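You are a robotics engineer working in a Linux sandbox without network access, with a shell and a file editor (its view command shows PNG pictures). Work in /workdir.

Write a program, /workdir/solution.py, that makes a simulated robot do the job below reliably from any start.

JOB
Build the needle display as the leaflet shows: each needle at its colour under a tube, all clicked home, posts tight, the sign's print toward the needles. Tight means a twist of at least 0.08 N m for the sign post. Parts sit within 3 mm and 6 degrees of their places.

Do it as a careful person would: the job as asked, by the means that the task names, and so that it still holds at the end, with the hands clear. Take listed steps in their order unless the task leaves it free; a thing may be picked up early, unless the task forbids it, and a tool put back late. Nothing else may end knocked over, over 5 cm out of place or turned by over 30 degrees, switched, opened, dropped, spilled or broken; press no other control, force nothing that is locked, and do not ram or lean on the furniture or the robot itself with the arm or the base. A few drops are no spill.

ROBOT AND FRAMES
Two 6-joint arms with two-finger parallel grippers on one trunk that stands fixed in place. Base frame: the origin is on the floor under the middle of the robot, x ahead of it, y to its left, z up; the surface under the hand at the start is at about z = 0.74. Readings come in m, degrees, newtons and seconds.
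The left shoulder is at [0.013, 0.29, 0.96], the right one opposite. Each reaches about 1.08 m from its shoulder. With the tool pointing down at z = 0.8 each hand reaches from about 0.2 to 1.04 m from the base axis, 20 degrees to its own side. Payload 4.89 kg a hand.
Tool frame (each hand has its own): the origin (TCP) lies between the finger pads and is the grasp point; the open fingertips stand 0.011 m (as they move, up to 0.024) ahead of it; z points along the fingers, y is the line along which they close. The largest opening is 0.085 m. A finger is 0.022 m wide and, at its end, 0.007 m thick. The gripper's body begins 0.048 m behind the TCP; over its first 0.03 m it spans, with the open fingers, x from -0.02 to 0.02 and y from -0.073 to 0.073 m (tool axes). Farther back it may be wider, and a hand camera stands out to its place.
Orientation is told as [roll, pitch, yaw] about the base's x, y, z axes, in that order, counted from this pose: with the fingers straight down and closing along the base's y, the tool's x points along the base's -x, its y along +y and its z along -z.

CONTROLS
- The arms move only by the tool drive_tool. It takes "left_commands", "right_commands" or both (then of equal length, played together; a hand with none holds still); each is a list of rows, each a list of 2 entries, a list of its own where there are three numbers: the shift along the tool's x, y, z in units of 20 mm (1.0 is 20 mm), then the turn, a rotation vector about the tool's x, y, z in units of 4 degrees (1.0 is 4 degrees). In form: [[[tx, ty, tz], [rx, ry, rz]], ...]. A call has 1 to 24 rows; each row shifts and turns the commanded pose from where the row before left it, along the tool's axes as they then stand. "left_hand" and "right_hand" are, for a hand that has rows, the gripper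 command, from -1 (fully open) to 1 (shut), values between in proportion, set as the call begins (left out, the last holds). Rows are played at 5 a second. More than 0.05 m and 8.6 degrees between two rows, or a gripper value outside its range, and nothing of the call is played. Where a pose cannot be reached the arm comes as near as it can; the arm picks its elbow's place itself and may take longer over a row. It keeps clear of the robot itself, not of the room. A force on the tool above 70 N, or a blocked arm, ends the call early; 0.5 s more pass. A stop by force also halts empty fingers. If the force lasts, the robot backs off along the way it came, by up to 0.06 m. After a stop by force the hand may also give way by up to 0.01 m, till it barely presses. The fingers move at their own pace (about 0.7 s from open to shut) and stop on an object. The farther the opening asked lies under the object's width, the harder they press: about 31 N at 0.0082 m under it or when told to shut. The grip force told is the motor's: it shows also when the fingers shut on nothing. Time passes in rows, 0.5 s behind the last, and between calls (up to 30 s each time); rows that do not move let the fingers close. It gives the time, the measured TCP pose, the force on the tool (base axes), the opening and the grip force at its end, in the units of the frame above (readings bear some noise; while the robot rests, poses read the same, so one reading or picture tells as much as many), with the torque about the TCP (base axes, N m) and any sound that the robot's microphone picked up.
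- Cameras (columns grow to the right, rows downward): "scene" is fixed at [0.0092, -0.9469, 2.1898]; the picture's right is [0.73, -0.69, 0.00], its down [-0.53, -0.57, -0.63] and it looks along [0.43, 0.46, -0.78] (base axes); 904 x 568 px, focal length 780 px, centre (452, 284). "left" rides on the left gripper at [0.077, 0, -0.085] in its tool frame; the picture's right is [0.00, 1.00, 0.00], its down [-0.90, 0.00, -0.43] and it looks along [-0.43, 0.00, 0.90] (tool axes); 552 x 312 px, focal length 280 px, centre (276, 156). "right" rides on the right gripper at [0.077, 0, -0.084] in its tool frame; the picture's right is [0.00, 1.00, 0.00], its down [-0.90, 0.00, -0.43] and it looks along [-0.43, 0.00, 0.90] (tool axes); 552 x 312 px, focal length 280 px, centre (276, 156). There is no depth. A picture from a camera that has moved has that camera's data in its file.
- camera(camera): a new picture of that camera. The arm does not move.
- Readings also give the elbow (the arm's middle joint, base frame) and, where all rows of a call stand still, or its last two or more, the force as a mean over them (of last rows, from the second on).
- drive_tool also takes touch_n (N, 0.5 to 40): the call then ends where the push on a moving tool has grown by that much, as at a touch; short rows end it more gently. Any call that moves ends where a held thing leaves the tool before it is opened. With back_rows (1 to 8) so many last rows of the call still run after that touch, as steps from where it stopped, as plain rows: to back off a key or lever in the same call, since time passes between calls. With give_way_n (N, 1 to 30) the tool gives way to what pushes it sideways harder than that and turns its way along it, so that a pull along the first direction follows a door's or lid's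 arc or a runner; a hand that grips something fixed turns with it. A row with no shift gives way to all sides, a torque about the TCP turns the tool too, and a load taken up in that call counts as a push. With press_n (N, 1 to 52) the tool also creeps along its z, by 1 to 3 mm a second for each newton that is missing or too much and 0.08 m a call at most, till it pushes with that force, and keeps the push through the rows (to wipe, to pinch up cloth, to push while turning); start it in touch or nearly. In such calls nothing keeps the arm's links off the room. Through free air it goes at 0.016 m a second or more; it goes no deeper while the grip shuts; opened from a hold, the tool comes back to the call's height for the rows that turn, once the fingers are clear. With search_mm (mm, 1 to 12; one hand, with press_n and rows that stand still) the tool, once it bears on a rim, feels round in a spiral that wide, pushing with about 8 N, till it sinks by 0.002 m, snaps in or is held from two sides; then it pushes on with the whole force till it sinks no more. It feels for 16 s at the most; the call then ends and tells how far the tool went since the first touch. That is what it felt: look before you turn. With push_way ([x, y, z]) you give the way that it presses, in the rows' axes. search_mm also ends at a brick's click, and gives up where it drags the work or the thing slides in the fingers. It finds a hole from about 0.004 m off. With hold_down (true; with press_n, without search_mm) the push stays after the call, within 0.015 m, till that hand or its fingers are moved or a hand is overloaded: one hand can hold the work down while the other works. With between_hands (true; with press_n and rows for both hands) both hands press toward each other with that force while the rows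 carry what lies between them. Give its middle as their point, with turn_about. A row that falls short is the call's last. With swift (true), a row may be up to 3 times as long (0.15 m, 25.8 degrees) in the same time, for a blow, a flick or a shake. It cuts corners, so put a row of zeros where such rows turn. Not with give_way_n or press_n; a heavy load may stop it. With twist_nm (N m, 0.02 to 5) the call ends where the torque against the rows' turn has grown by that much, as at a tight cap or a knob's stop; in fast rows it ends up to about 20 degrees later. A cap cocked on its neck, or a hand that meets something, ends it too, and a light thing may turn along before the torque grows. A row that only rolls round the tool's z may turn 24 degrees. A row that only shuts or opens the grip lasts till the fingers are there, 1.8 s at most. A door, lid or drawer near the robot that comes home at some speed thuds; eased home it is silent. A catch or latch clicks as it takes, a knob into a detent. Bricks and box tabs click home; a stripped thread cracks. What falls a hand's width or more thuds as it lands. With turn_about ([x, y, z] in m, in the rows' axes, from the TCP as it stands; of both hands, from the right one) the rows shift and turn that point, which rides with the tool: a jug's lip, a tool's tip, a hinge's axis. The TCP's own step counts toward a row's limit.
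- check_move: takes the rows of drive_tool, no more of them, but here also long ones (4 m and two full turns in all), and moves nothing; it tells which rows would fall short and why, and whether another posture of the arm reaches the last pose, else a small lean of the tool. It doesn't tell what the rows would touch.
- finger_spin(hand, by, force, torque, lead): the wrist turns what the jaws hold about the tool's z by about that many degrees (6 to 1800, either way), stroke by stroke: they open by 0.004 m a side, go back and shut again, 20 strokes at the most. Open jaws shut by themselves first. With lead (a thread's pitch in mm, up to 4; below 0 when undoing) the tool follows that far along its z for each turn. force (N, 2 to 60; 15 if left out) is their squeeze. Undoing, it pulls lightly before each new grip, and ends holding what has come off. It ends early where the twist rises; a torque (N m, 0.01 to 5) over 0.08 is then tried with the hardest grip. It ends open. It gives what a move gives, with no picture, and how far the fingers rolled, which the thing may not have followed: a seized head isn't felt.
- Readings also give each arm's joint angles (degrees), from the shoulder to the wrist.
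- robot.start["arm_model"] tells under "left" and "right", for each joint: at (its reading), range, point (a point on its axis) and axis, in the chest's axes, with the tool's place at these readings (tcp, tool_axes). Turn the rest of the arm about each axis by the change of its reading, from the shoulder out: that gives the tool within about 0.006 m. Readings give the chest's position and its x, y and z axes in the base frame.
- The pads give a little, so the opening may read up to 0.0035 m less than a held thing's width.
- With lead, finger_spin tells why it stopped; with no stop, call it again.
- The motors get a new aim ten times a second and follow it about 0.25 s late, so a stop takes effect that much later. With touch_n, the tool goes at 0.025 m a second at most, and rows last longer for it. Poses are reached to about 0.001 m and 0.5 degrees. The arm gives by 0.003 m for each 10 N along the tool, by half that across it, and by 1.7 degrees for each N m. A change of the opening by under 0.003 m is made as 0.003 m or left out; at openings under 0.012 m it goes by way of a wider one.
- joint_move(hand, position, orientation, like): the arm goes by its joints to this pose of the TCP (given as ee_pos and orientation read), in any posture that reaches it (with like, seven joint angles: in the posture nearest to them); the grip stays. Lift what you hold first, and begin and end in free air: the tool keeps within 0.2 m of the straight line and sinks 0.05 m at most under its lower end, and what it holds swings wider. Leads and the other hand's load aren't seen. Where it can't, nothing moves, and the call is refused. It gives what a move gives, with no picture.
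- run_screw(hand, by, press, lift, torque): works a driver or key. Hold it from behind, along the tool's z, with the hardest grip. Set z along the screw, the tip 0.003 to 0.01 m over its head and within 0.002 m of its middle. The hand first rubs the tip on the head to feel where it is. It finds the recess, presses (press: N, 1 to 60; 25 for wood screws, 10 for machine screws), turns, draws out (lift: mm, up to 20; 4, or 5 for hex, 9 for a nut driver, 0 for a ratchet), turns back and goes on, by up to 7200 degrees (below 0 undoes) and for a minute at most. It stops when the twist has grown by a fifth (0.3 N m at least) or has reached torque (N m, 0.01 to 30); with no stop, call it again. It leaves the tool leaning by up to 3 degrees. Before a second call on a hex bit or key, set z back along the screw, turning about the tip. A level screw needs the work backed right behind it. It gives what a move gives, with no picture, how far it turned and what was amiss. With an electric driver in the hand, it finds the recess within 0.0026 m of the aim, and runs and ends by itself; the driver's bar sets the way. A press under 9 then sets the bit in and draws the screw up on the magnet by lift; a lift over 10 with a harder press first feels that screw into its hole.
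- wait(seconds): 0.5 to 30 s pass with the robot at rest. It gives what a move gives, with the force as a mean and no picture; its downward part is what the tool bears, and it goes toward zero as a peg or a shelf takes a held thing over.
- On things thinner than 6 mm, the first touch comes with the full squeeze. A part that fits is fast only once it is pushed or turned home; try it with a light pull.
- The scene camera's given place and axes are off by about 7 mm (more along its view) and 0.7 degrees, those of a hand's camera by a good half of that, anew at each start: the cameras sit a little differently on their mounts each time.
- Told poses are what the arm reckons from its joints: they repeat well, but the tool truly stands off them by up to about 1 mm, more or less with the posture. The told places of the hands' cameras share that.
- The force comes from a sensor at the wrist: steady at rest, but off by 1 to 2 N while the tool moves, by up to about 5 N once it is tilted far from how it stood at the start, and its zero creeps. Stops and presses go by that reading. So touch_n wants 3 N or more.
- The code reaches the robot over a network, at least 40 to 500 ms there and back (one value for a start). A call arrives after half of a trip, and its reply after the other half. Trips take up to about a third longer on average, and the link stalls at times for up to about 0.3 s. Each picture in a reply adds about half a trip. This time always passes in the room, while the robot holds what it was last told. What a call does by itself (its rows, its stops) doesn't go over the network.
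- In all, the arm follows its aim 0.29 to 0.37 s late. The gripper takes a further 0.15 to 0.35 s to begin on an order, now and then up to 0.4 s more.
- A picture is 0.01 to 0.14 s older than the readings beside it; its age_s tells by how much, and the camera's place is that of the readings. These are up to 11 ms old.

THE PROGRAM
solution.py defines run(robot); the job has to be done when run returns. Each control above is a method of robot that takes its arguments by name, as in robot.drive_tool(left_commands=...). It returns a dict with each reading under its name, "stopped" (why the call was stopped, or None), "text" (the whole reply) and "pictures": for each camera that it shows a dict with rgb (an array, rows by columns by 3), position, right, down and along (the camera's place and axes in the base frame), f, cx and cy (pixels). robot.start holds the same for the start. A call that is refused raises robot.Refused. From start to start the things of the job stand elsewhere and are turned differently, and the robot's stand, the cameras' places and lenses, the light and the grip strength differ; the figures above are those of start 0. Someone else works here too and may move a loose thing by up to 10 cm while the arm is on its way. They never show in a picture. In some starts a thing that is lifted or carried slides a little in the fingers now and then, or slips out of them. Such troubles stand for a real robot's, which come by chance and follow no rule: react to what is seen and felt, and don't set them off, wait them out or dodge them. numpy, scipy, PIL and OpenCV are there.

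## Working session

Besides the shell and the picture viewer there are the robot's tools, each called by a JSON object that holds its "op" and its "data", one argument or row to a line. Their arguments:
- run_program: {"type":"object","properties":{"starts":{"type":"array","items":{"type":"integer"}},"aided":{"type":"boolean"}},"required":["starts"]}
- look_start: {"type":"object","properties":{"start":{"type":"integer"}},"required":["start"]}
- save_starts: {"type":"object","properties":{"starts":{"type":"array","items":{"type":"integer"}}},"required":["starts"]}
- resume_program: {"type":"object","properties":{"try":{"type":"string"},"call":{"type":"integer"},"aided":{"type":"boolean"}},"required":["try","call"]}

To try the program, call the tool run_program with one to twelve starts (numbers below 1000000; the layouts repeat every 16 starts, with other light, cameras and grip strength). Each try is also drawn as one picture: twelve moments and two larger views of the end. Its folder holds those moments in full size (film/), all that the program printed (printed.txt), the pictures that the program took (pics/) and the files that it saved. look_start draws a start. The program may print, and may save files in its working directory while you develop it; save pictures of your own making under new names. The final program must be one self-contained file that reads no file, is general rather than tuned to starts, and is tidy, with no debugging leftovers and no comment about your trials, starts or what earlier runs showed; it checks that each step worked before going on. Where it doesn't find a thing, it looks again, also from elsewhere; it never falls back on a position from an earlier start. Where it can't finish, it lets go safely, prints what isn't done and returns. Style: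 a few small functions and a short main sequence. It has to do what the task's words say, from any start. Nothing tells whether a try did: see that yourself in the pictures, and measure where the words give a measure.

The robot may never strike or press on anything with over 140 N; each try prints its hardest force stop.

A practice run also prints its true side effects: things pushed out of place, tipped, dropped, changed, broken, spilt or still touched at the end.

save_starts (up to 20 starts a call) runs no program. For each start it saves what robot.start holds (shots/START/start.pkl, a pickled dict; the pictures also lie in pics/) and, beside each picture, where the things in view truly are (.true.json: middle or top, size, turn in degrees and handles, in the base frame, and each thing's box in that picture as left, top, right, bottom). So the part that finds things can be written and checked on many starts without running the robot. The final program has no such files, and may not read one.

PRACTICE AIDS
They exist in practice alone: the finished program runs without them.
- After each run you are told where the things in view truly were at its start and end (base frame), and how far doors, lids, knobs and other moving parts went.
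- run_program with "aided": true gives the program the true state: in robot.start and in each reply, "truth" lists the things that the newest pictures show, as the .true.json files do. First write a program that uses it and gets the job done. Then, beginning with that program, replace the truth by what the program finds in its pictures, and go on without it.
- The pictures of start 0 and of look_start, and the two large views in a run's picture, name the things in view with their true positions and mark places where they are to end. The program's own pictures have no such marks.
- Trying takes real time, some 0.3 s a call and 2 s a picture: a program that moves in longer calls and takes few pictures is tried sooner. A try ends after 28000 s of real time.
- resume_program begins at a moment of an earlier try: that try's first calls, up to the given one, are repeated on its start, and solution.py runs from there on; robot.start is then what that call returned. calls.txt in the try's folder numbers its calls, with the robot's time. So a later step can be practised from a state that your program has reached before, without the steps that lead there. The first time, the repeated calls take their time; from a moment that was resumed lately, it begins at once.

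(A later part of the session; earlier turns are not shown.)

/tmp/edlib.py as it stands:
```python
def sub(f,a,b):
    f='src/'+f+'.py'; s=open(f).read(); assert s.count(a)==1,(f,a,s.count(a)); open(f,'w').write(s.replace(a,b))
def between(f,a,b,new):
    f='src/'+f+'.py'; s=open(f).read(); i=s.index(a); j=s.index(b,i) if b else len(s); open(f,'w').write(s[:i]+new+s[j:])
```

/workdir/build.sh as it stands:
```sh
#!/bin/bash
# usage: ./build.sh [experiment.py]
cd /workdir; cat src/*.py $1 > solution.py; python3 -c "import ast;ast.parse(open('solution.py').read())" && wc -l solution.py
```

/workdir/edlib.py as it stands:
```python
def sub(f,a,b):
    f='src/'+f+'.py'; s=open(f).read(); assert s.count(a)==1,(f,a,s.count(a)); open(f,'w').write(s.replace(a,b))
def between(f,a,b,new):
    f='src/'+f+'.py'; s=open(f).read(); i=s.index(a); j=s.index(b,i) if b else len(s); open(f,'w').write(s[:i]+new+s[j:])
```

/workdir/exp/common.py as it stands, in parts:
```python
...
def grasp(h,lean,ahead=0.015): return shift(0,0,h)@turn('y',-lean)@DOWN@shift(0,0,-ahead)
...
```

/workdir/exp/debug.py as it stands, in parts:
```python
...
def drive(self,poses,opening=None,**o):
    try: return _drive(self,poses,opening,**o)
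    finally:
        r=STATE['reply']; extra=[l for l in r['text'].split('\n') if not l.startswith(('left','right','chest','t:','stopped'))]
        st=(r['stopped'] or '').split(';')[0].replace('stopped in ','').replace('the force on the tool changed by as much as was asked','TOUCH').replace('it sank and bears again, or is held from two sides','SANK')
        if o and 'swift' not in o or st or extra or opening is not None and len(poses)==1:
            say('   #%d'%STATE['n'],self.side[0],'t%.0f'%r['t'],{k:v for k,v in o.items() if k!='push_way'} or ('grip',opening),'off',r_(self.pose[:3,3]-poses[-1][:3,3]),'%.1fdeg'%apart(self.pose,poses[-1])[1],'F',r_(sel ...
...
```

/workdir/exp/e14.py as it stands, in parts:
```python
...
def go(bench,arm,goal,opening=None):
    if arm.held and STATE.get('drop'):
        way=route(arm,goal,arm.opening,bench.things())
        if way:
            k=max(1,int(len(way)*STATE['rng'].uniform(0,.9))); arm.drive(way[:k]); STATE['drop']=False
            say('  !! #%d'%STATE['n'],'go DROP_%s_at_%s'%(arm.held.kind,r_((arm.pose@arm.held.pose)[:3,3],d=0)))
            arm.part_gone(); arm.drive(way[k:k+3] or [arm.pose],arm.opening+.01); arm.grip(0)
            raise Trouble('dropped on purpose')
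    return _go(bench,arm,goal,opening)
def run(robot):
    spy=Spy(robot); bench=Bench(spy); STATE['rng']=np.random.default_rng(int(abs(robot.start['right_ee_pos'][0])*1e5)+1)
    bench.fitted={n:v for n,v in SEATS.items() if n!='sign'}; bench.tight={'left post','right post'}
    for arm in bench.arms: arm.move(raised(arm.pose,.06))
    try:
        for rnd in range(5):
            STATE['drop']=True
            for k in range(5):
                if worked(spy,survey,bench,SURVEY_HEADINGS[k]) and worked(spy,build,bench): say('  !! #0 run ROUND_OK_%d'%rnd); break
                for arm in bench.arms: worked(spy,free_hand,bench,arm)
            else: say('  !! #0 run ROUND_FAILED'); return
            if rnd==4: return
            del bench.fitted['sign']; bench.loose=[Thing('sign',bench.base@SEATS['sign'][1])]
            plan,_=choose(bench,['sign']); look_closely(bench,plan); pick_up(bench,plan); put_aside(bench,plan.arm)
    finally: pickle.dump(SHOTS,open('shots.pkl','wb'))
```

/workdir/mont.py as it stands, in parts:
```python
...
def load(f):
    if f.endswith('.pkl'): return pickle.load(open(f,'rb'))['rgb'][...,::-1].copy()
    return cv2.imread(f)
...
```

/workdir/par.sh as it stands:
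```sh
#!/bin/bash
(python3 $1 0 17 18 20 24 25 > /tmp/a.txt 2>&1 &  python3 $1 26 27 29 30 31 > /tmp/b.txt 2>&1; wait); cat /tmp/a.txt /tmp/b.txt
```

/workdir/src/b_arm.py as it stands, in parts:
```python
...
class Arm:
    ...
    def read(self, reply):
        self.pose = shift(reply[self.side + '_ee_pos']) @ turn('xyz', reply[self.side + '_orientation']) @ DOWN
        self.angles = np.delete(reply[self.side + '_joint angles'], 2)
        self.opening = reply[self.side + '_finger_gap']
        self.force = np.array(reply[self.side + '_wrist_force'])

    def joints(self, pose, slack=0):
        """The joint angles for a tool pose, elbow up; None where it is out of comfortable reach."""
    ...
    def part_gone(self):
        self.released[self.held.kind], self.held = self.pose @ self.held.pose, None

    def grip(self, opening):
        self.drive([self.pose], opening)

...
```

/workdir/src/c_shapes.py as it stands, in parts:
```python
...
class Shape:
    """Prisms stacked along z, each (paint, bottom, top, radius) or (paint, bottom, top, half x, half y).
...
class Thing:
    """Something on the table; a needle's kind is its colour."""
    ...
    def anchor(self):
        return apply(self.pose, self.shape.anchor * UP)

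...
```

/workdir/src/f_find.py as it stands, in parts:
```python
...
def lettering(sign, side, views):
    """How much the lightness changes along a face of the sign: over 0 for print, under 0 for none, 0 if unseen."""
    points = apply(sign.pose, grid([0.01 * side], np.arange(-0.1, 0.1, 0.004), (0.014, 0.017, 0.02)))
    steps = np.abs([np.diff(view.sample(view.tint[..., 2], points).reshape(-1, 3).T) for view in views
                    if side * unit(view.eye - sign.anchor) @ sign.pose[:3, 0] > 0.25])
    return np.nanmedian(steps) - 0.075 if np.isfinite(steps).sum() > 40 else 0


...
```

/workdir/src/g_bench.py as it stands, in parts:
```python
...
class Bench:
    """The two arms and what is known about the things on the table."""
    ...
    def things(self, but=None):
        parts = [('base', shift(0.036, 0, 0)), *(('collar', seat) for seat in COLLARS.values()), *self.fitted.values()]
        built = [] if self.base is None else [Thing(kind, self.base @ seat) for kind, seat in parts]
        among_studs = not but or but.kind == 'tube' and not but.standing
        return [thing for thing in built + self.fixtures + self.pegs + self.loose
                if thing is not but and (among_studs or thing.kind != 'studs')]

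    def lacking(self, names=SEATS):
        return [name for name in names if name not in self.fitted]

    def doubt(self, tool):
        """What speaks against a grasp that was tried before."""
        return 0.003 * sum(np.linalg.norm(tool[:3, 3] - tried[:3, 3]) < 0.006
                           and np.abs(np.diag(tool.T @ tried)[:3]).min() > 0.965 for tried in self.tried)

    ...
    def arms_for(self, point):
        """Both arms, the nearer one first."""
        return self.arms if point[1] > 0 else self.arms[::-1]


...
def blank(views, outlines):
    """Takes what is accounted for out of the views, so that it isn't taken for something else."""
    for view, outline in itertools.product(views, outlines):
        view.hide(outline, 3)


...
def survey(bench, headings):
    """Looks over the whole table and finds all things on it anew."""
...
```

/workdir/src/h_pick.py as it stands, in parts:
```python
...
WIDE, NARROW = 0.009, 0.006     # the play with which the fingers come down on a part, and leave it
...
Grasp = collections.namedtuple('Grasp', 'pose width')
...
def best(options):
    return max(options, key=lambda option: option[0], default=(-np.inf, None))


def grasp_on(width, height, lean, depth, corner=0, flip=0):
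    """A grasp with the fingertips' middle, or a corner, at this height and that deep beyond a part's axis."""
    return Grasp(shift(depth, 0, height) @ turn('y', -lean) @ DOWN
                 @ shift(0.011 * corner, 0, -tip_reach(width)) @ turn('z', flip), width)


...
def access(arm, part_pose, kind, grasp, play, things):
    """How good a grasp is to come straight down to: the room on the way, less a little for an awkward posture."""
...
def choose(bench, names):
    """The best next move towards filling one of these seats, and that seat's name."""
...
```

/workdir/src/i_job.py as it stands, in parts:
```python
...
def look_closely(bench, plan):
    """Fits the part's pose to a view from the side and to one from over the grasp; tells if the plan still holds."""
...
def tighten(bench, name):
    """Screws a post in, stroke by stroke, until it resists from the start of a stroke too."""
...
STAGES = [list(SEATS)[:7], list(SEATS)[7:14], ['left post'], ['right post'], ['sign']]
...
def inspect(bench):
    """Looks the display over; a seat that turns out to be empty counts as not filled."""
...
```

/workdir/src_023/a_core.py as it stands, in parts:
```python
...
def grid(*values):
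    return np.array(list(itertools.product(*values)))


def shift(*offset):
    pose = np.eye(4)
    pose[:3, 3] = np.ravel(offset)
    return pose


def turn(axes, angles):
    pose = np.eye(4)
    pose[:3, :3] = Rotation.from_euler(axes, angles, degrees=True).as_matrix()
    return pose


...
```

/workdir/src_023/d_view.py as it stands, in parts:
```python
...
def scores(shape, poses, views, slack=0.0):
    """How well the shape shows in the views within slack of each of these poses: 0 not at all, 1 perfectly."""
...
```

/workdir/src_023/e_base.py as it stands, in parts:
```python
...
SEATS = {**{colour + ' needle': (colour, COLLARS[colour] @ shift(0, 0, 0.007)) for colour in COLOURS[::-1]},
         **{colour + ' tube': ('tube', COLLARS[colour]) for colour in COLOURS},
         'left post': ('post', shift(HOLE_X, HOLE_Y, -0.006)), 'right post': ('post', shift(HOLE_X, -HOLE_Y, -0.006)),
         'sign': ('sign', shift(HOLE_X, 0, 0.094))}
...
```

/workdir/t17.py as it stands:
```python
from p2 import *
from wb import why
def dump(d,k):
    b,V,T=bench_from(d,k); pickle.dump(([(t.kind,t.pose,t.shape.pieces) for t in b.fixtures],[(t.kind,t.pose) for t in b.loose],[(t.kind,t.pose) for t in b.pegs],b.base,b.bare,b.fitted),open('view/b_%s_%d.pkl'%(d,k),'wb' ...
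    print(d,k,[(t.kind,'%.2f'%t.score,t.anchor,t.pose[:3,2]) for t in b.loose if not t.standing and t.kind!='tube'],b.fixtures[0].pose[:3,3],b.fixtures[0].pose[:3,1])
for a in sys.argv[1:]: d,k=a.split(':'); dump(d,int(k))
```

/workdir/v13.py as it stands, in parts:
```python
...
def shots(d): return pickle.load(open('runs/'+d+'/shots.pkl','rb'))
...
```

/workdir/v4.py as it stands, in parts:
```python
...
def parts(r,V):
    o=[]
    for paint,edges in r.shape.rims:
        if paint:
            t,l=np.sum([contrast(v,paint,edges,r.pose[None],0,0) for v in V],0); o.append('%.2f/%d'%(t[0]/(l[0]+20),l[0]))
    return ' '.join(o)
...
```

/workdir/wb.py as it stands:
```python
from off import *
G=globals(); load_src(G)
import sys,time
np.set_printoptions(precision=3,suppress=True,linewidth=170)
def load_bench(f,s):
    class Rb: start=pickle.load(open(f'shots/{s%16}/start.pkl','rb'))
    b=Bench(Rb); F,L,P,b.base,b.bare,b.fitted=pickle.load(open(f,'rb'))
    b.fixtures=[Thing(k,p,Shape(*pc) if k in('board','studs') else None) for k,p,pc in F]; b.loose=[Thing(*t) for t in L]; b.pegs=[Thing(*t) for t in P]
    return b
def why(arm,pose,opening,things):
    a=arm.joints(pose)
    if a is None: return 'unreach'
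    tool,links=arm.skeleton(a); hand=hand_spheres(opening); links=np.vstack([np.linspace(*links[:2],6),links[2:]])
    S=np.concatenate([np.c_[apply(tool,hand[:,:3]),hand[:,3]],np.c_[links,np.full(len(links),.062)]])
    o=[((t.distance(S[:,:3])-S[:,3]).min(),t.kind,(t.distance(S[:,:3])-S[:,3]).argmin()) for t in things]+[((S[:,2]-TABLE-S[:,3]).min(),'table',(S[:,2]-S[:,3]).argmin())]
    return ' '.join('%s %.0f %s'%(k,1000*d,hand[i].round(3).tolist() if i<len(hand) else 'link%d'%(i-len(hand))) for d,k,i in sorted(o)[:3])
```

```bash
cd /workdir && export OMP_NUM_THREADS=1 && python3 - <<'EOF'
from edlib import *
between('h_pick',"        for arm in bench.arms_for(parts[0].anchor) if parts","    if not options:","""        arms = bench.arms_for(parts[0].anchor) if parts else []
        for family, arm in itertools.product((direct_plans, detour_plans, righting_plans), arms):
            options += [(plan.merit - bench.doubt(plan.part.pose @ plan.grasp.pose), plan, name)
                        for plan in family(bench, arm, parts, seat) if plan.merit > -np.inf]
            if best(options)[0] > 0.002:
                return best(options)[1:]
""")
between('i_job','    blank(views, [part.outline','    if bench.lacking(shown)','''    shown = {name: Thing(kind, bench.base @ seat) for name, (kind, seat) in bench.fitted.items()
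             if kind != 'post' and kind + ' tube' not in bench.fitted}
    for name, part in shown.items():
        backwards = name == 'sign' and lettering(part, -1, views) < 0
        if backwards or scores(part.shape, [part.pose], views, 0.002)[0] < 0.2:
            del bench.fitted[name]
''')
between('i_job',"        if not names[0].endswith('post'):","    for arm in bench.arms:\n        park","""        if names[0].endswith('post'):
            if names[0] not in bench.tight:
                tighten(bench, names[0])
        elif 'sign' in names or 'sign' not in bench.released:       # a fallen sign may hide the other parts
            inspect(bench)
""")
EOF
cat > p1.py <<'EOF'
"""offline planner test"""
from wb import *
import time
def world(s):
    W,base,bare=pickle.load(open(f'view/w{s}.pkl','rb'))
    class Rb: start=pickle.load(open(f'shots/{s%16}/start.pkl','rb'))
    b=Bench(Rb); T=[Thing(k,p,Shape(*pc) if k in('board','studs') else None) for k,p,pc in W]; b.base=base; b.bare=bare
    b.fixtures=[t for t in T if t.kind in('board','studs','leaflet')]; b.loose=[t for t in T if t not in b.fixtures]
    return b
if __name__=='__main__':
  for s in map(int,sys.argv[1:]):
    b=world(s); o=[]; t0=time.time()
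    for names in STAGES:
        for _ in range(30):
            if not b.lacking(names): break
            try: p,name=choose(b,b.lacking(names))
            except Trouble as e: o.append('!!'+str(e)); break
            lean=np.degrees(np.arccos(-(p.part.pose@p.grasp.pose)[2,2]))
            o.append('%s%s%.0f:%.0f'%(p.arm.side[0].upper(),'' if p.action is insert else '~',lean,p.merit*1000)+('(y%.2f)'%p.part.anchor[1] if (p.part.anchor[1]>0)!=(p.arm.side=='left') else ''))
            if p.action is insert: b.loose.remove(p.part); b.fitted[name]=SEATS[name]
            else: p.part.pose=p.goal
        o.append('|')
    print(s,'%.0fs'%(time.time()-t0),' '.join(o),flush=True)
EOF
./par.sh p1.py
```

```text
0 106s L25:7 L25:7 L15:7 L15:7 L15:7 L15:7 L15:7 | R38:7 R38:3 L44:6(y-0.38) R~0:4 R38:6 R~0:4 R38:6 R~1:4 R45:7 R~0:4 R45:7 | R25:7 | R15:7 | R10:7 |
17 123s L15:7 L15:7 L15:7 L15:8 L15:8 L15:8 L15:8 | R25:7 R45:7 R48:6 R~4:5 R52:7 R~24:5 R52:7 R~0:4 R38:7 R~10:4 R38:7 | R35:7 | R15:8 | R25:7 |
18 67s L15:7 L15:7 L15:7 L15:7 L15:7 L15:7 L15:8 | R35:7 R52:7 R31:4 R~0:4 R52:7 R38:6 R~24:4 R38:6 R~22:3 R38:7 | R45:7 | R15:7 | L35:7 |
20 146s L25:7 L15:7 L15:7 L15:7 L15:7 L15:7 L15:8 | R15:7 R45:7 R~25:5 R38:6 R~5:5 R52:7 R~0:5 R52:7 R~0:4 R52:7 R~4:5 R52:7 | R25:7 | R15:8 | R25:7 |
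/workdir/p1.py:18: RuntimeWarning: invalid value encountered in arccos
  lean=np.degrees(np.arccos(-(p.part.pose@p.grasp.pose)[2,2]))
24 41s L35:7 L25:7 L15:7 L15:7 L15:7 L15:7 L15:7 | R15:7 R38:7 R38:6 R38:6 R37:6 R~2:4 R38:6 R~nan:4 R38:7 | R35:7 | R15:8 | R35:7 |
25 54s L15:7 L15:7 L15:7 L15:7 L15:7 L15:7 L15:7 | R25:7 R15:7 R52:7 R37:7 L44:6(y-0.17) R~3:5 R38:7 R~13:4 R52:7 | R35:7 | R15:8 | L10:7 |
26 134s L25:7 L25:7 L15:7 L15:7 L15:7 L15:7 L15:7 | R15:7 R38:7 R53:7 R~26:5 R38:6 R~0:5 R38:6 R~2:4 R52:7 R~0:4 R52:7 | R15:7 | R15:8 | R10:7 |
27 70s L15:7 L15:7 L15:7 L15:7 L15:7 L15:7 L15:7 | R15:7 R15:7 R45:7 R42:7 R65:7 R~2:4 R38:7 R~0:4 R38:7 | R25:7 | R25:7 | L25:7 |
29 47s L15:7 L15:7 L15:7 L15:7 L15:7 L15:8 L15:8 | R15:7 R15:7 R50:7 R52:7 R52:7 R52:7 R~0:4 R38:6 | R25:7 | R15:8 | L25:7 |
30 182s L15:7 L15:7 L15:7 L15:7 L15:7 L15:7 L15:7 | R15:7 R~0:5 R52:7 R~0:4 R45:7 R~0:4 R45:7 R~0:4 R38:6 R~20:3 R38:7 R~0:4 R45:7 | R25:7 | R25:7 | L25:7 |
31 35s L25:7 L15:7 L15:7 L15:7 L15:7 L15:7 L15:8 | R15:7 R15:7 R34:7 R52:7 R38:6 R38:6 R38:5 | R25:7 | R15:7 | R10:7 |
```

```bash
cd /workdir && sed -i 's/\*1e5)+1)$/*1e5)+2)/' exp/e14.py; ./build.sh "exp/debug.py exp/e14.py"
```

```text
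1601 solution.py
```

{"op": "resume_program", "data": {
  "try": "020_start88",
  "call": 562,
  "aided": true
}}

```text
start 88: the program ran to its end; ended at 2066 s after 348 calls; force stops 0; side effects: sd sign on the floor; picture: runs/029_start88/film.png
truly, at the start (base frame, m): header sign middle [0.735, -0.01, 0.757], turned 92.0 degrees; white sample needle middle [0.935, 0.283, 0.779], turned -87.0 degrees; pink sample needle middle [0.88, 0.258, 0.779], turned -87.0 degrees; yellow sample needle middle [0.937, 0.238, 0.779], turned -87.0 degrees; green sample needle middle [0.876, 0.348, 0.779], turned -87.0 degrees; blue sample needle middle [0.882, 0.213, 0.779], turned -87.0 degrees; purple sample needle middle [0.878, 0.303, 0.779], turned -87.0 degrees; orange sample needle middle [0.933, 0.328, 0.779], turned -87.0 degrees; cover tube middle [0.737, -0.248, 0.752], turned -49.0 degrees; cover tube middle [0.691, -0.328, 0.752], turned -72.0 degrees; cover tube middle [0.701, -0.447, 0.752], turned 26.0 degrees; cover tube middle [0.746, -0.521, 0.752], turned -58.0 degrees; cover tube middle [0.83, -0.302, 0.764], turned -42.0 degrees; cover tube middle [0.856, -0.367, 0.789], turned -87.0 degrees; cover tube middle [0.87, -0.492, 0.752], turned -105.0 degrees; sign post middle [0.947, -0.275, 0.805], turned -68.0 degrees
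truly, at the end (base frame, m): header sign middle [0.479, 0.124, 0.01], turned 53.0 degrees; pink sample needle middle [0.882, 0.034, 0.799], turned -102.0 degrees; yellow sample needle middle [0.883, -0.008, 0.799], turned -117.0 degrees; green sample needle middle [0.883, -0.05, 0.799], turned -97.0 degrees; blue sample needle middle [0.884, -0.092, 0.799], turned -133.0 degrees; purple sample needle middle [0.884, -0.134, 0.799], turned -116.0 degrees; orange sample needle middle [0.884, -0.176, 0.799], turned -116.0 degrees; cover tube middle [0.883, -0.05, 0.802], turned 120.0 degrees; cover tube middle [0.882, 0.034, 0.802], turned -107.0 degrees; cover tube middle [0.884, -0.092, 0.802], turned -103.0 degrees; cover tube middle [0.883, -0.008, 0.802], turned -104.0 degrees; cover tube middle [0.884, -0.176, 0.802], turned -119.0 degrees; cover tube middle [0.882, 0.076, 0.802], turned -56.0 degrees; cover tube middle [0.884, -0.134, 0.802], turned 148.0 degrees; sign post middle [0.923, 0.108, 0.815], turned -33.0 degrees; sign post middle [0.927, -0.208, 0.815], turned -60.0 degrees
Setback: dropped on purpose.
Setback: no part for the sign is to be seen, or to be got at.
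Setback: no part for the sign is to be seen, or to be got at.
Setback: no part for the sign is to be seen, or to be got at.
Setback: no part for the sign is to be seen, or to be got at.
```

```bash
cd /workdir; python3 brief.py runs/029_start88 | head -8; python3 - <<'EOF'
import pickle
S=pickle.load(open('runs/029_start88/shots.pkl','rb')); last=None
for e in S:
    for t in e['truth']:
        if 'header' in t['name']:
            k=(t['centre'],t['yaw'],t['tilt'])
            if k!=last: print(e['n'],k)
            last=k
EOF
```

```text
== runs/029_start88

#56 survey si65 [860.4,-51.3] 
#65 siS R|35 m6.6 c.68[-1,-0,0] 
!! #80 go DROP_sign_at_[841.0,-30.0,882.0] 
!! #82 travel dropped on purpose 
#126 survey  [860.2,-51.4] 
!! #126 choose no part for the sign is to be seen, or to be got at 
7 ([0.735, -0.01, 0.757], 92.0, 0)
89 ([0.479, 0.124, 0.01], 53.0, 90)
```

```bash
cd /workdir && python3 - <<'EOF'
s=open('exp/e14.py').read()
s=s.replace("arm.part_gone(); arm.drive(way[k:k+3] or [arm.pose],arm.opening+.01); arm.grip(0)","arm.part_gone(); arm.drive(way[k:k+1] or [arm.pose],arm.opening+.01); arm.grip(0)")
s=s.replace("""    try:
        for rnd in range(5):
            STATE['drop']=True""","""    try:
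        survey(bench,[0]); flip=shift(0,0,.034)@turn('x',180); sign=bench.loose[0]; sign.pose=sign.pose@flip; bench.released['sign']=sign.pose
        plan,_=choose(bench,['sign']); look_closely(bench,plan); plan.action(bench,plan,'sign'); bench.released['sign']=bench.released['sign']@flip
        for rnd in range(5):
            STATE['drop']=rnd>0""")
open('exp/e14.py','w').write(s)
EOF
./build.sh "exp/debug.py exp/e14.py"
```

```text
1603 solution.py
```

{"op": "resume_program", "data": {
  "try": "020_start88",
  "call": 562,
  "aided": true
}}

```text
start 88: the program ran to its end; ended at 2517 s after 528 calls; force stops 0; side effects: none; picture: runs/030_start88/film.png
truly, at the start (base frame, m): header sign middle [0.735, -0.01, 0.757], turned 92.0 degrees; white sample needle middle [0.935, 0.283, 0.779], turned -87.0 degrees; pink sample needle middle [0.88, 0.258, 0.779], turned -87.0 degrees; yellow sample needle middle [0.937, 0.238, 0.779], turned -87.0 degrees; green sample needle middle [0.876, 0.348, 0.779], turned -87.0 degrees; blue sample needle middle [0.882, 0.213, 0.779], turned -87.0 degrees; purple sample needle middle [0.878, 0.303, 0.779], turned -87.0 degrees; orange sample needle middle [0.933, 0.328, 0.779], turned -87.0 degrees; cover tube middle [0.737, -0.248, 0.752], turned -49.0 degrees; cover tube middle [0.691, -0.328, 0.752], turned -72.0 degrees; cover tube middle [0.701, -0.447, 0.752], turned 26.0 degrees; cover tube middle [0.746, -0.521, 0.752], turned -58.0 degrees; cover tube middle [0.83, -0.302, 0.764], turned -42.0 degrees; cover tube middle [0.856, -0.367, 0.789], turned -87.0 degrees; cover tube middle [0.87, -0.492, 0.752], turned -105.0 degrees; sign post middle [0.947, -0.275, 0.805], turned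 -68.0 degrees
truly, at the end (base frame, m): header sign middle [0.818, -0.103, 0.75], turned -88.0 degrees; pink sample needle middle [0.882, 0.034, 0.799], turned -102.0 degrees; yellow sample needle middle [0.883, -0.008, 0.799], turned -117.0 degrees; green sample needle middle [0.883, -0.05, 0.799], turned -97.0 degrees; blue sample needle middle [0.884, -0.092, 0.799], turned -133.0 degrees; purple sample needle middle [0.884, -0.134, 0.799], turned -116.0 degrees; orange sample needle middle [0.884, -0.176, 0.799], turned -116.0 degrees; cover tube middle [0.883, -0.05, 0.802], turned 120.0 degrees; cover tube middle [0.882, 0.034, 0.802], turned -107.0 degrees; cover tube middle [0.884, -0.092, 0.802], turned -103.0 degrees; cover tube middle [0.883, -0.008, 0.802], turned -104.0 degrees; cover tube middle [0.884, -0.176, 0.802], turned -119.0 degrees; cover tube middle [0.882, 0.076, 0.802], turned -56.0 degrees; cover tube middle [0.884, -0.134, 0.802], turned 148.0 degrees; sign post middle [0.923, 0.108, 0.815], turned -33.0 degrees; sign post middle [0.927, -0.208, 0.815], turned -60.0 degrees
Setback: dropped on purpose.
Setback: no part for the sign is to be seen, or to be got at.
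Setback: no part for the sign is to be seen, or to be got at.
Setback: no part for the sign is to be seen, or to be got at.
Setback: no part for the sign is to be seen, or to be got at.
```

```bash
cd /workdir; python3 brief.py runs/030_start88 | head -20; grep -A10 "hand_over from" runs/030_start88/log.txt | cut -c1-150 | head -24; python3 - <<'EOF'
import pickle
S=pickle.load(open('runs/030_start88/shots.pkl','rb')); last=None
for e in S:
    for t in e['truth']:
        if 'header' in t['name']:
            k=(t['centre'],t['yaw'],t['tilt'])
            if k!=last: print(e['n'],k)
            last=k
EOF
```

```text
== runs/030_start88

#56 survey si65 [860.3,-51.2] 
#56 siS RHAND_OVER145 m6.2 c.74[-0,-0,0] t9.8 
#132 survey si65_[771,261,757] [860.1,-51.4] 
#132 siS LHAND_OVER145 m6.3 c.69[1,0,0] t7.7 
#162 siS R|45 m6.7 c.71[0,-0,0] h[-0,-0,0] t6.2 t6.2 H[0.5,0.3,0.2] 
!! #0 run ROUND_OK_0 
#186 siS R|45 m6.7 c.73[-1,-1,-0] t8.1 
#245 survey si70 [860.0,-51.5] 
#245 siS R|45 m6.7 c.68[-0,-1,0] 
!! #259 go DROP_sign_at_[878.0,-108.0,967.0] 
!! #261 travel dropped on purpose 
#306 survey si79_[818,-104,750] [860.2,-51.5] 
!! #306 choose no part for the sign is to be seen, or to be got at 
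#392 survey si72_[818,-104,750] [860.1,-51.4] 
!! #392 choose no part for the sign is to be seen, or to be got at 
#438 survey si69_[819,-105,750] [860.1,-51.4] 
!! #438 choose no part for the sign is to be seen, or to be got at 
#524 survey si56_[818,-105,750] [859.8,-51.1] 
#56 choose sign right hand_over from [735.0,-10.0,757.0] lie lean 145 w 20 merit 6.2
  close 0.74 moved [-0.3,-0.2,0.0] 0.3deg err [-0,-0,0] tilt 180/0 
   #68 r t1514 {'touch_n': 4} off [0.5,0.0,0.7] 0.5deg F [-0.2,-0.5,-0.6] T [0.1,-0.07,-0.02] gap 28.8 
   #69 r t1516 ('grip', 0) off [-0.1,0.1,-0.1] 0.5deg F [-0.8,-0.1,-1.2] T [0.16,-0.11,-0.06] gap 19.9 
   #76 l t1544 {'touch_n': 4} off [0.0,-0.4,0.3] 0.4deg F [0.9,2.1,0.2] T [0.08,0.1,0.07] gap 45.1 
   #77 l t1545 ('grip', 0) off [0.0,0.1,-0.5] 0.4deg F [1.0,1.6,0.9] T [0.65,-0.02,-0.02] gap 19.9 
   #78 r t1547 ('grip', 0.06) off [0.1,0.1,-0.3] 0.1deg F [0.3,0.0,-0.1] T [0.06,-0.04,0.0] gap 60.5 
   #88 l t1576 {'touch_n': 3} off [0.1,0.3,9.8] 0.4deg F [-0.9,0.4,-0.2] T [0.0,-0.11,-0.09] gap 19.9 row 9: TOUCH
   #89 l t1577 ('grip', 0.0259) off [0.1,-0.1,0.2] 0.0deg F [-1.1,0.2,0.6] T [-0.11,-0.13,-0.09] gap 26.3 
   #91 r t1580 ('grip', 0.0852) off [0.0,0.0,0.0] 0.0deg F [0.6,-0.2,-2.6] T [0.03,0.06,-0.03] gap 85.1 
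   #112 l t1618 ('grip', 0.0852) off [0.1,0.1,0.0] 0.0deg F [0.4,-0.1,0.9] T [0.03,0.06,0.03] gap 85.1 
--
#132 choose sign left hand_over from [771.0,261.0,757.0] lie lean 145 w 20 merit 6.3
  close 0.69 moved [-0.0,-0.3,0.0] 0.1deg err [1,0,0] tilt 180/180 
   #141 l t1688 {'touch_n': 4} off [-0.1,0.2,0.5] 0.2deg F [-0.7,0.1,0.9] T [-0.11,-0.06,-0.01] gap 28.8 
   #142 l t1689 ('grip', 0) off [0.2,-0.1,0.4] 0.3deg F [-1.6,1.0,3.6] T [-0.2,-0.1,-0.07] gap 19.9 
   #148 r t1712 {'touch_n': 4} off [-1.0,0.2,-0.6] 0.2deg F [0.2,0.4,-0.1] T [0.05,-0.05,0.02] gap 45.1 
   #149 r t1714 ('grip', 0) off [0.1,0.0,0.2] 0.4deg F [0.7,0.0,0.5] T [-0.03,-0.1,0.03] gap 19.9 
   #150 l t1716 ('grip', 0.06) off [0.1,0.0,-0.4] 0.1deg F [0.9,1.8,0.5] T [0.14,0.07,0.04] gap 59.9 
   #160 r t1742 {'touch_n': 3} off [0.2,0.2,7.7] 0.1deg F [0.8,-1.2,-4.4] T [-0.07,0.09,-0.09] gap 19.9 row 9: TOUCH
   #161 r t1744 ('grip', 0.0259) off [0.1,0.0,0.4] 0.1deg F [1.2,-1.2,-3.0] T [-0.09,0.13,-0.12] gap 26.3 
#162 choose sign right insert from [750.0,-180.0,757.0] stand lean 45 w 20 merit 6.7
  base moved [-0.2,0.3] yaw 0.63
7 ([0.735, -0.01, 0.757], 92.0, 0)
95 ([0.77, 0.261, 0.757], 90.0, 180)
164 ([0.75, -0.18, 0.757], -90.0, 0)
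176 ([0.925, -0.05, 0.911], -89.0, 0)
182 ([0.925, -0.05, 0.876], -89.0, 0)
208 ([0.75, -0.179, 0.757], -90.0, 0)
269 ([0.818, -0.103, 0.75], -88.0, 90)
```

```bash
cd /workdir && export OMP_NUM_THREADS=1 && python3 t17.py 030_start88:3 && cat > t37.py <<'EOF'
from wb import *
b=load_bench('view/b_030_start88_3.pkl',88); sign=b.loose[0]; print(b.lacking(),sign.pose,[(t.kind,t.anchor) for t in b.fixtures])
roll=max((90,-90),key=lambda r:(sign.pose@turn('y',r))[2,2])
for arm in b.arms[1:]:
  for offset,side,lean,flip in grid((.06,.12,.155),(1,-1),(0,20,35,50),(0,180)):
    g=Grasp(shift(0,-offset*side,.017)@turn('zy',[90*side,roll])@grasp_on(.034,-.003,lean,0,0,flip).pose,.034)
    goal = shift(0.6, 0, 1.0) @ turn('zyz', [180 * (roll > 0), abs(roll) / 2, 90 * arm.mirror[1, 1]])
    if (sign.pose@g.pose)[1,3]<-.1: print(offset,side,lean,flip,arm.joints(goal@g.pose) is not None,'%.1f'%(1000*access(arm,sign.pose,'sign',g,WIDE,b.things(sign))),why(arm,sign.pose@g.pose,.034+WIDE,b.things(sign))[:100])
EOF
python3 t37.py
```

```text
030_start88 3 [('sign', '0.79', array([ 0.818, -0.104,  0.75 ]), array([-1.  , -0.03,  0.  ]))] [ 1.085 -0.126  0.734] [-0.122  0.993  0.   ]
['sign'] [[ 0.    -0.03  -1.     0.835]
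 [-0.     1.    -0.03  -0.104]
 [ 1.     0.     0.     0.75 ]
 [ 0.     0.     0.     1.   ]] [('leaflet', array([ 1.131, -0.12 ,  0.876])), ('board', array([ 0.829, -0.369,  0.746])), ('studs', array([ 0.829, -0.369,  0.749])), ('board', array([0.907, 0.283, 0.746])), ('studs', array([0.907, 0.283, 0.749])), ('board', array([ 0.961, -0.303,  0.746]))]
0.06 1.0 0.0 0.0 True -inf tube -12 [0.007, -0.054, -0.065, 0.012] base -4 [0.011, -0.035, 0.015, 0.0] tube -2 [-0.007, -0.058,
0.06 1.0 0.0 180.0 True -inf tube -12 [-0.007, 0.054, -0.065, 0.012] base -4 [-0.011, 0.035, 0.015, 0.0] tube -2 [0.007, 0.058, -
0.06 1.0 20.0 0.0 True -inf tube -11 [-0.007, -0.054, -0.065, 0.012] base -4 [0.011, -0.035, 0.004, 0.0] orange 0 [-0.007, -0.05
0.06 1.0 20.0 180.0 True -inf tube -11 [0.007, 0.054, -0.065, 0.012] base -4 [-0.011, 0.035, 0.004, 0.0] orange 0 [0.007, 0.054, -
0.06 1.0 35.0 0.0 True -inf base -4 [0.011, -0.035, -0.002, 0.0] tube 1 [-0.007, -0.042, -0.034, 0.012] table 2 [0.011, 0.022, 0
0.06 1.0 35.0 180.0 True -inf base -4 [-0.011, 0.035, -0.002, 0.0] tube 1 [0.007, 0.042, -0.034, 0.012] table 2 [-0.011, 0.022, 0.
0.06 1.0 50.0 0.0 False -inf board -13 [0.081, 0.0, -0.1, 0.024] base -5 [0.011, -0.038, -0.011, 0.0] table -1 [0.081, 0.0, -0.1,
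0.06 1.0 50.0 180.0 False -inf base -5 [-0.011, 0.038, -0.011, 0.0] table -1 [-0.011, 0.022, 0.021, 0.0] tube 8 [0.011, 0.052, -0.0
0.12 1.0 0.0 0.0 True -inf base -5 [-0.004, -0.035, 0.015, 0.0] table 8 [-0.011, 0.022, 0.021, 0.0] tube 15 [-0.007, -0.058, -0
0.12 1.0 0.0 180.0 True -inf base -5 [0.004, 0.035, 0.015, 0.0] table 8 [-0.011, 0.022, 0.021, 0.0] tube 15 [0.007, 0.058, -0.075
0.12 1.0 20.0 0.0 True -inf base -5 [-0.011, -0.035, 0.015, 0.0] table 4 [0.011, 0.022, 0.021, 0.0] tube 37 [-0.011, -0.035, 0.0
0.12 1.0 20.0 180.0 True -inf base -5 [0.011, 0.035, 0.015, 0.0] table 4 [-0.011, 0.022, 0.021, 0.0] tube 37 [0.011, 0.035, 0.015,
0.12 1.0 35.0 0.0 True -inf base -5 [-0.011, -0.035, 0.015, 0.0] table 2 [0.011, 0.022, 0.021, 0.0] board 24 [0.081, 0.0, -0.1, 
0.12 1.0 35.0 180.0 True -inf base -5 [0.011, 0.035, 0.015, 0.0] table 2 [-0.011, 0.022, 0.021, 0.0] board 28 [-0.007, 0.042, -0.0
0.12 1.0 50.0 0.0 False -inf board -13 [0.081, 0.0, -0.1, 0.024] base -5 [-0.011, -0.035, 0.015, 0.0] table -1 [0.081, 0.0, -0.1,
0.12 1.0 50.0 180.0 False -inf base -5 [0.011, 0.035, 0.015, 0.0] table -1 [-0.011, 0.022, 0.021, 0.0] board 13 [-0.043, 0.0, -0.09
0.155 1.0 0.0 0.0 True 7.2 table 8 [-0.011, 0.022, 0.021, 0.0] board 8 [0.011, -0.032, 0.018, 0.0] base 21 [-0.011, -0.035, 0.0
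0.155 1.0 0.0 180.0 True 7.2 table 8 [-0.011, 0.022, 0.021, 0.0] board 8 [-0.011, 0.032, 0.018, 0.0] base 21 [0.011, 0.035, 0.015
0.155 1.0 20.0 0.0 True 6.7 table 4 [0.011, 0.022, 0.021, 0.0] board 6 [0.011, -0.035, 0.009, 0.0] base 22 [-0.011, -0.028, 0.02
0.155 1.0 20.0 180.0 True 6.8 table 4 [-0.011, 0.022, 0.021, 0.0] board 6 [-0.011, 0.035, 0.009, 0.0] base 22 [0.011, 0.028, 0.021
0.155 1.0 35.0 0.0 True 4.8 table 2 [0.011, 0.022, 0.021, 0.0] board 3 [0.011, -0.022, 0.004, 0.0] base 23 [-0.011, -0.028, 0.02
0.155 1.0 35.0 180.0 True 4.9 table 2 [-0.011, 0.022, 0.021, 0.0] board 3 [-0.011, 0.022, 0.004, 0.0] base 23 [0.011, 0.028, 0.021
0.155 1.0 50.0 0.0 False -inf board -13 [0.081, 0.0, -0.1, 0.024] table -1 [0.081, 0.0, -0.1, 0.024] base 26 [-0.011, -0.028, 0.02
0.155 1.0 50.0 180.0 False -2.6 board -2 [-0.011, 0.035, 0.004, 0.0] table -1 [-0.011, 0.022, 0.021, 0.0] base 26 [0.011, 0.028, 0.0
```

```bash
cd /workdir; ls; cat build.sh; wc -l src/*.py; cat src/a_core.py src/b_arm.py
```

```text
body.py
brief.py
build.sh
edlib.py
exp
f1.py
f2.py
f3.py
geo.py
lib0.py
lk.py
mont.py
ns
off.py
old
ortho.py
p1.py
p2.py
p3.py
par.sh
pd.py
pics
runs
sh.py
shots
solution.py
src
src_015
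src_016
src_018
src_020
src_023
src_ok014
start0
sv
t1.py
t10.py
t11.py
t12.py
t13.py
t14.py
t15.py
t16.py
t17.py
t18.py
t19.py
t2.py
t20.py
t21.py
t22.py
t23.py
t24.py
t25.py
t26.py
t27.py
t28.py
t29.py
t3.py
t30.py
t31.py
t32.py
t33.py
t34.py
t35.py
t36.py
t37.py
t4.py
t5.py
t6.py
t7.py
t8.py
t9.py
v1.py
v10.py
v11.py
v12.py
v13.py
v14.py
v15.py
v16.py
v17.py
v18.py
v19.py
v2.py
v20.py
v3.py
v4.py
v5.py
v6.py
v7.py
v8.py
v9.py
view
wb.py
#!/bin/bash
# usage: ./build.sh [experiment.py]
cd /workdir; cat src/*.py $1 > solution.py; python3 -c "import ast;ast.parse(open('solution.py').read())" && wc -l solution.py
   89 src/a_core.py
  107 src/b_arm.py
  128 src/c_shapes.py
  164 src/d_view.py
  105 src/e_base.py
  238 src/f_find.py
  176 src/g_bench.py
  167 src/h_pick.py
  337 src/i_job.py
 1511 total
"""Builds the needle display: needles, cover tubes, sign posts and the sign, in the leaflet's order."""
import collections
import itertools
import re

import cv2
import numpy as np
from scipy import ndimage
from scipy.optimize import least_squares
from scipy.spatial.transform import Rotation

# Lengths are in metres, angles in degrees, forces in newtons.
TABLE = 0.74
UP = np.array([0.0, 0.0, 1.0])
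DOWN = np.diag([-1.0, 1.0, -1.0, 1.0])      # the tool's pose with the fingers straight down


class Trouble(Exception):
    """A step did not work out."""


# ---------------------------------------------------------------- poses

def unit(v):
    return v / np.linalg.norm(v, axis=-1, keepdims=True)


def grid(*values):
    return np.array(list(itertools.product(*values)))


def shift(*offset):
    pose = np.eye(4)
    pose[:3, 3] = np.ravel(offset)
    return pose


def turn(axes, angles):
    pose = np.eye(4)
    pose[:3, :3] = Rotation.from_euler(axes, angles, degrees=True).as_matrix()
    return pose


def spin(vector):
    pose = np.eye(4)
    pose[:3, :3] = Rotation.from_rotvec(vector).as_matrix()
    return pose


def along(foot, axis):
    """A frame at foot whose z is axis and whose y is level."""
    x, y, z = unit(np.asarray(axis, float))
    return shift(foot) @ turn('yz', [np.degrees(np.arccos(np.clip(z, -1, 1))), np.degrees(np.arctan2(y, x))])


def apply(pose, points):
    return np.asarray(points) @ pose[:3, :3].T + pose[:3, 3]


def raised(pose, height):
    return shift(0, 0, height) @ pose


def backed(tool, distance):
    """A tool pose drawn up so that the pads stay in their planes."""
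    return shift(distance * unit(UP - tool[2, 1] * tool[:3, 1])) @ tool


def inverse(pose):
    return np.linalg.inv(pose)


def apart(a, b):
    """The distance and the angle between two poses."""
    angle = Rotation.from_matrix(a[:3, :3].T @ b[:3, :3]).magnitude()
    return np.linalg.norm(a[:3, 3] - b[:3, 3]), np.degrees(angle)


def near(a, b, distance, angle):
    return np.all(np.less(apart(a, b), (distance, angle)))


def line(a, b, step=0.04, step_angle=8.0):
    """Evenly spaced poses from a (left out) to b."""
    distance, angle = apart(a, b)
    count = max(1, int(np.ceil(max(distance / step, angle / step_angle))))
    vector = Rotation.from_matrix(a[:3, :3].T @ b[:3, :3]).as_rotvec()
    return [shift((b - a)[:3, 3] * t) @ a @ spin(vector * t) for t in np.arange(1, count + 1) / count]


# ---------------------------------------------------------------- the arms

SHOULDER = np.array([0.06, -0.42, 0.96])    # of the right arm; the left arm is its mirror image
UPPER_ARM, FOREARM, SIDE_STEP, WRIST, HAND = 0.425, 0.392, 0.134, 0.1, 0.242
JOINT_LOW = np.array([-100, -60, 16, -55, 22, -170])
JOINT_HIGH = np.array([100, 105, 155, 200, 158, 170])
FULL_OPENING = 0.0852
YIELD = 0.0006                              # how far the tool gives to a newton


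def as_rows(poses):
    """The rows of drive_tool that lead from the first of these poses through the others."""
    steps = [inverse(a) @ b for a, b in zip(poses, poses[1:])]
    return [[list(step[:3, 3] / 0.02), list(Rotation.from_matrix(step[:3, :3]).as_rotvec(degrees=True) / 4)]
            for step in steps]


class Arm:
    """One arm with its gripper and its hand camera."""

    def __init__(self, robot, side, released):
        self.robot, self.side = robot, side
        self.released = released    # for each kind of part, the pose in which it last left a hand
        self.mirror = np.diag([1.0, 1.0 if side == 'right' else -1.0, 1.0, 1.0])
        self.camera_error, self.grey = np.zeros(6), None
        self.held = None            # the part in the fingers, with its pose in the tool's frame
        self.source = None          # the pose in which that part was found
        self.clicked = False        # whether the last thing heard was a part clicking home
        self.read(robot.start)

    def read(self, reply):
        self.pose = shift(reply[self.side + '_ee_pos']) @ turn('xyz', reply[self.side + '_orientation']) @ DOWN
        self.angles = np.delete(reply[self.side + '_joint angles'], 2)
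        self.opening = reply[self.side + '_finger_gap']
        self.force = np.array(reply[self.side + '_wrist_force'])

    def joints(self, pose, slack=0):
        """The joint angles for a tool pose, elbow up; None where it is out of comfortable reach."""
        x, _, z, tcp = (self.mirror @ pose)[:3].T
        centre = tcp - HAND * z - SHOULDER
        pan = np.arctan2(centre[1], centre[0]) - np.arcsin(min(1.0, SIDE_STEP / np.hypot(*centre[:2])))
        out, across = np.array([np.cos(pan), np.sin(pan), 0]), np.array([-np.sin(pan), np.cos(pan), 0])
        link = unit(np.cross(z, across))
        radius, height = (centre - WRIST * link) @ out, centre[2] - WRIST * link[2]
        bend = np.arccos(np.clip((radius ** 2 + height ** 2 - UPPER_ARM ** 2 - FOREARM ** 2)
                                 / (2 * UPPER_ARM * FOREARM), -1, 1))
        lift = np.arctan2(radius, height) - np.arctan2(FOREARM * np.sin(bend), UPPER_ARM + FOREARM * np.cos(bend))
        angles = np.degrees([pan, lift, bend, lift + bend + np.arctan2(link[2], link @ out),
                             np.arccos(z @ across), np.arctan2(np.cross(x, link) @ z, -link @ x)])
        return angles if np.all((JOINT_LOW - slack < angles) & (angles < JOINT_HIGH + slack)) else None

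    def skeleton(self, angles):
        """The tool pose and the chain of points from the elbow to the wrist for these joint angles."""
        pan, lift, bend, pitch, swing, roll = angles
        frames = [shift(SHOULDER) @ turn('yz', [lift, pan]) @ shift(0, 0, UPPER_ARM)]
        frames.append(frames[-1] @ turn('y', bend) @ shift(0, 0, FOREARM))
        frames.append(frames[-1] @ turn('y', -pitch) @ shift(0, SIDE_STEP, 0))
        frames.append(frames[-1] @ shift(WRIST, 0, 0))
        tool = frames[-1] @ turn('x', 90 - swing) @ DOWN @ turn('z', roll) @ shift(0, 0, HAND)
        return self.mirror @ tool @ self.mirror, np.array([(self.mirror @ f)[:3, 3] for f in frames])

    def drive(self, poses, opening=None, **options):
        """Plays a path of tool poses; tells if it was stopped on the way."""
        if opening is not None:
            options[self.side + '_hand'] = float(np.clip(1 - 2 * opening / FULL_OPENING, -1, 1))
        for first in range(0, len(poses), 24):
            rows = as_rows([self.pose] + poses[first:first + 24])
            reply = self.robot.drive_tool(**{self.side + '_commands': rows}, **options)
            self.read(reply)
            for sound in re.findall('snap|pop', reply['text']):
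                self.clicked = sound == 'snap'
            if self.held and 'left the tool' in reply['text']:
                self.grip(0)
            if self.held and self.opening < 0.0012:
                self.part_gone()
                raise Trouble('a part slipped out of the fingers')
            if reply['stopped']:
                return True
        return False

    def move(self, pose, step=0.04, **options):
        return self.drive(line(self.pose, pose, step), **options)

    def settle(self, pose):
        """Moves to a pose and corrects what the joints fall short."""
        for _ in range(4):
            self.move(pose, 0.015)
            if near(self.pose, pose, 0.0005, 0.4):
                break
        if not near(self.pose, pose, 0.003, 2):
            raise Trouble('the arm does not get to its place')

    def relax(self, unloaded):
        """Gives way until the wrist feels about what it felt in free air."""
        for _ in range(3):
            if np.linalg.norm(self.force - unloaded) > 4:
                self.move(shift(0.8 * YIELD * (self.force - unloaded)) @ self.pose)

    def part_gone(self):
        self.released[self.held.kind], self.held = self.pose @ self.held.pose, None

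    def grip(self, opening):
        self.drive([self.pose], opening)

    def look(self):
        return View(self.robot.camera(camera=self.side)['pictures'][self.side], self)
```

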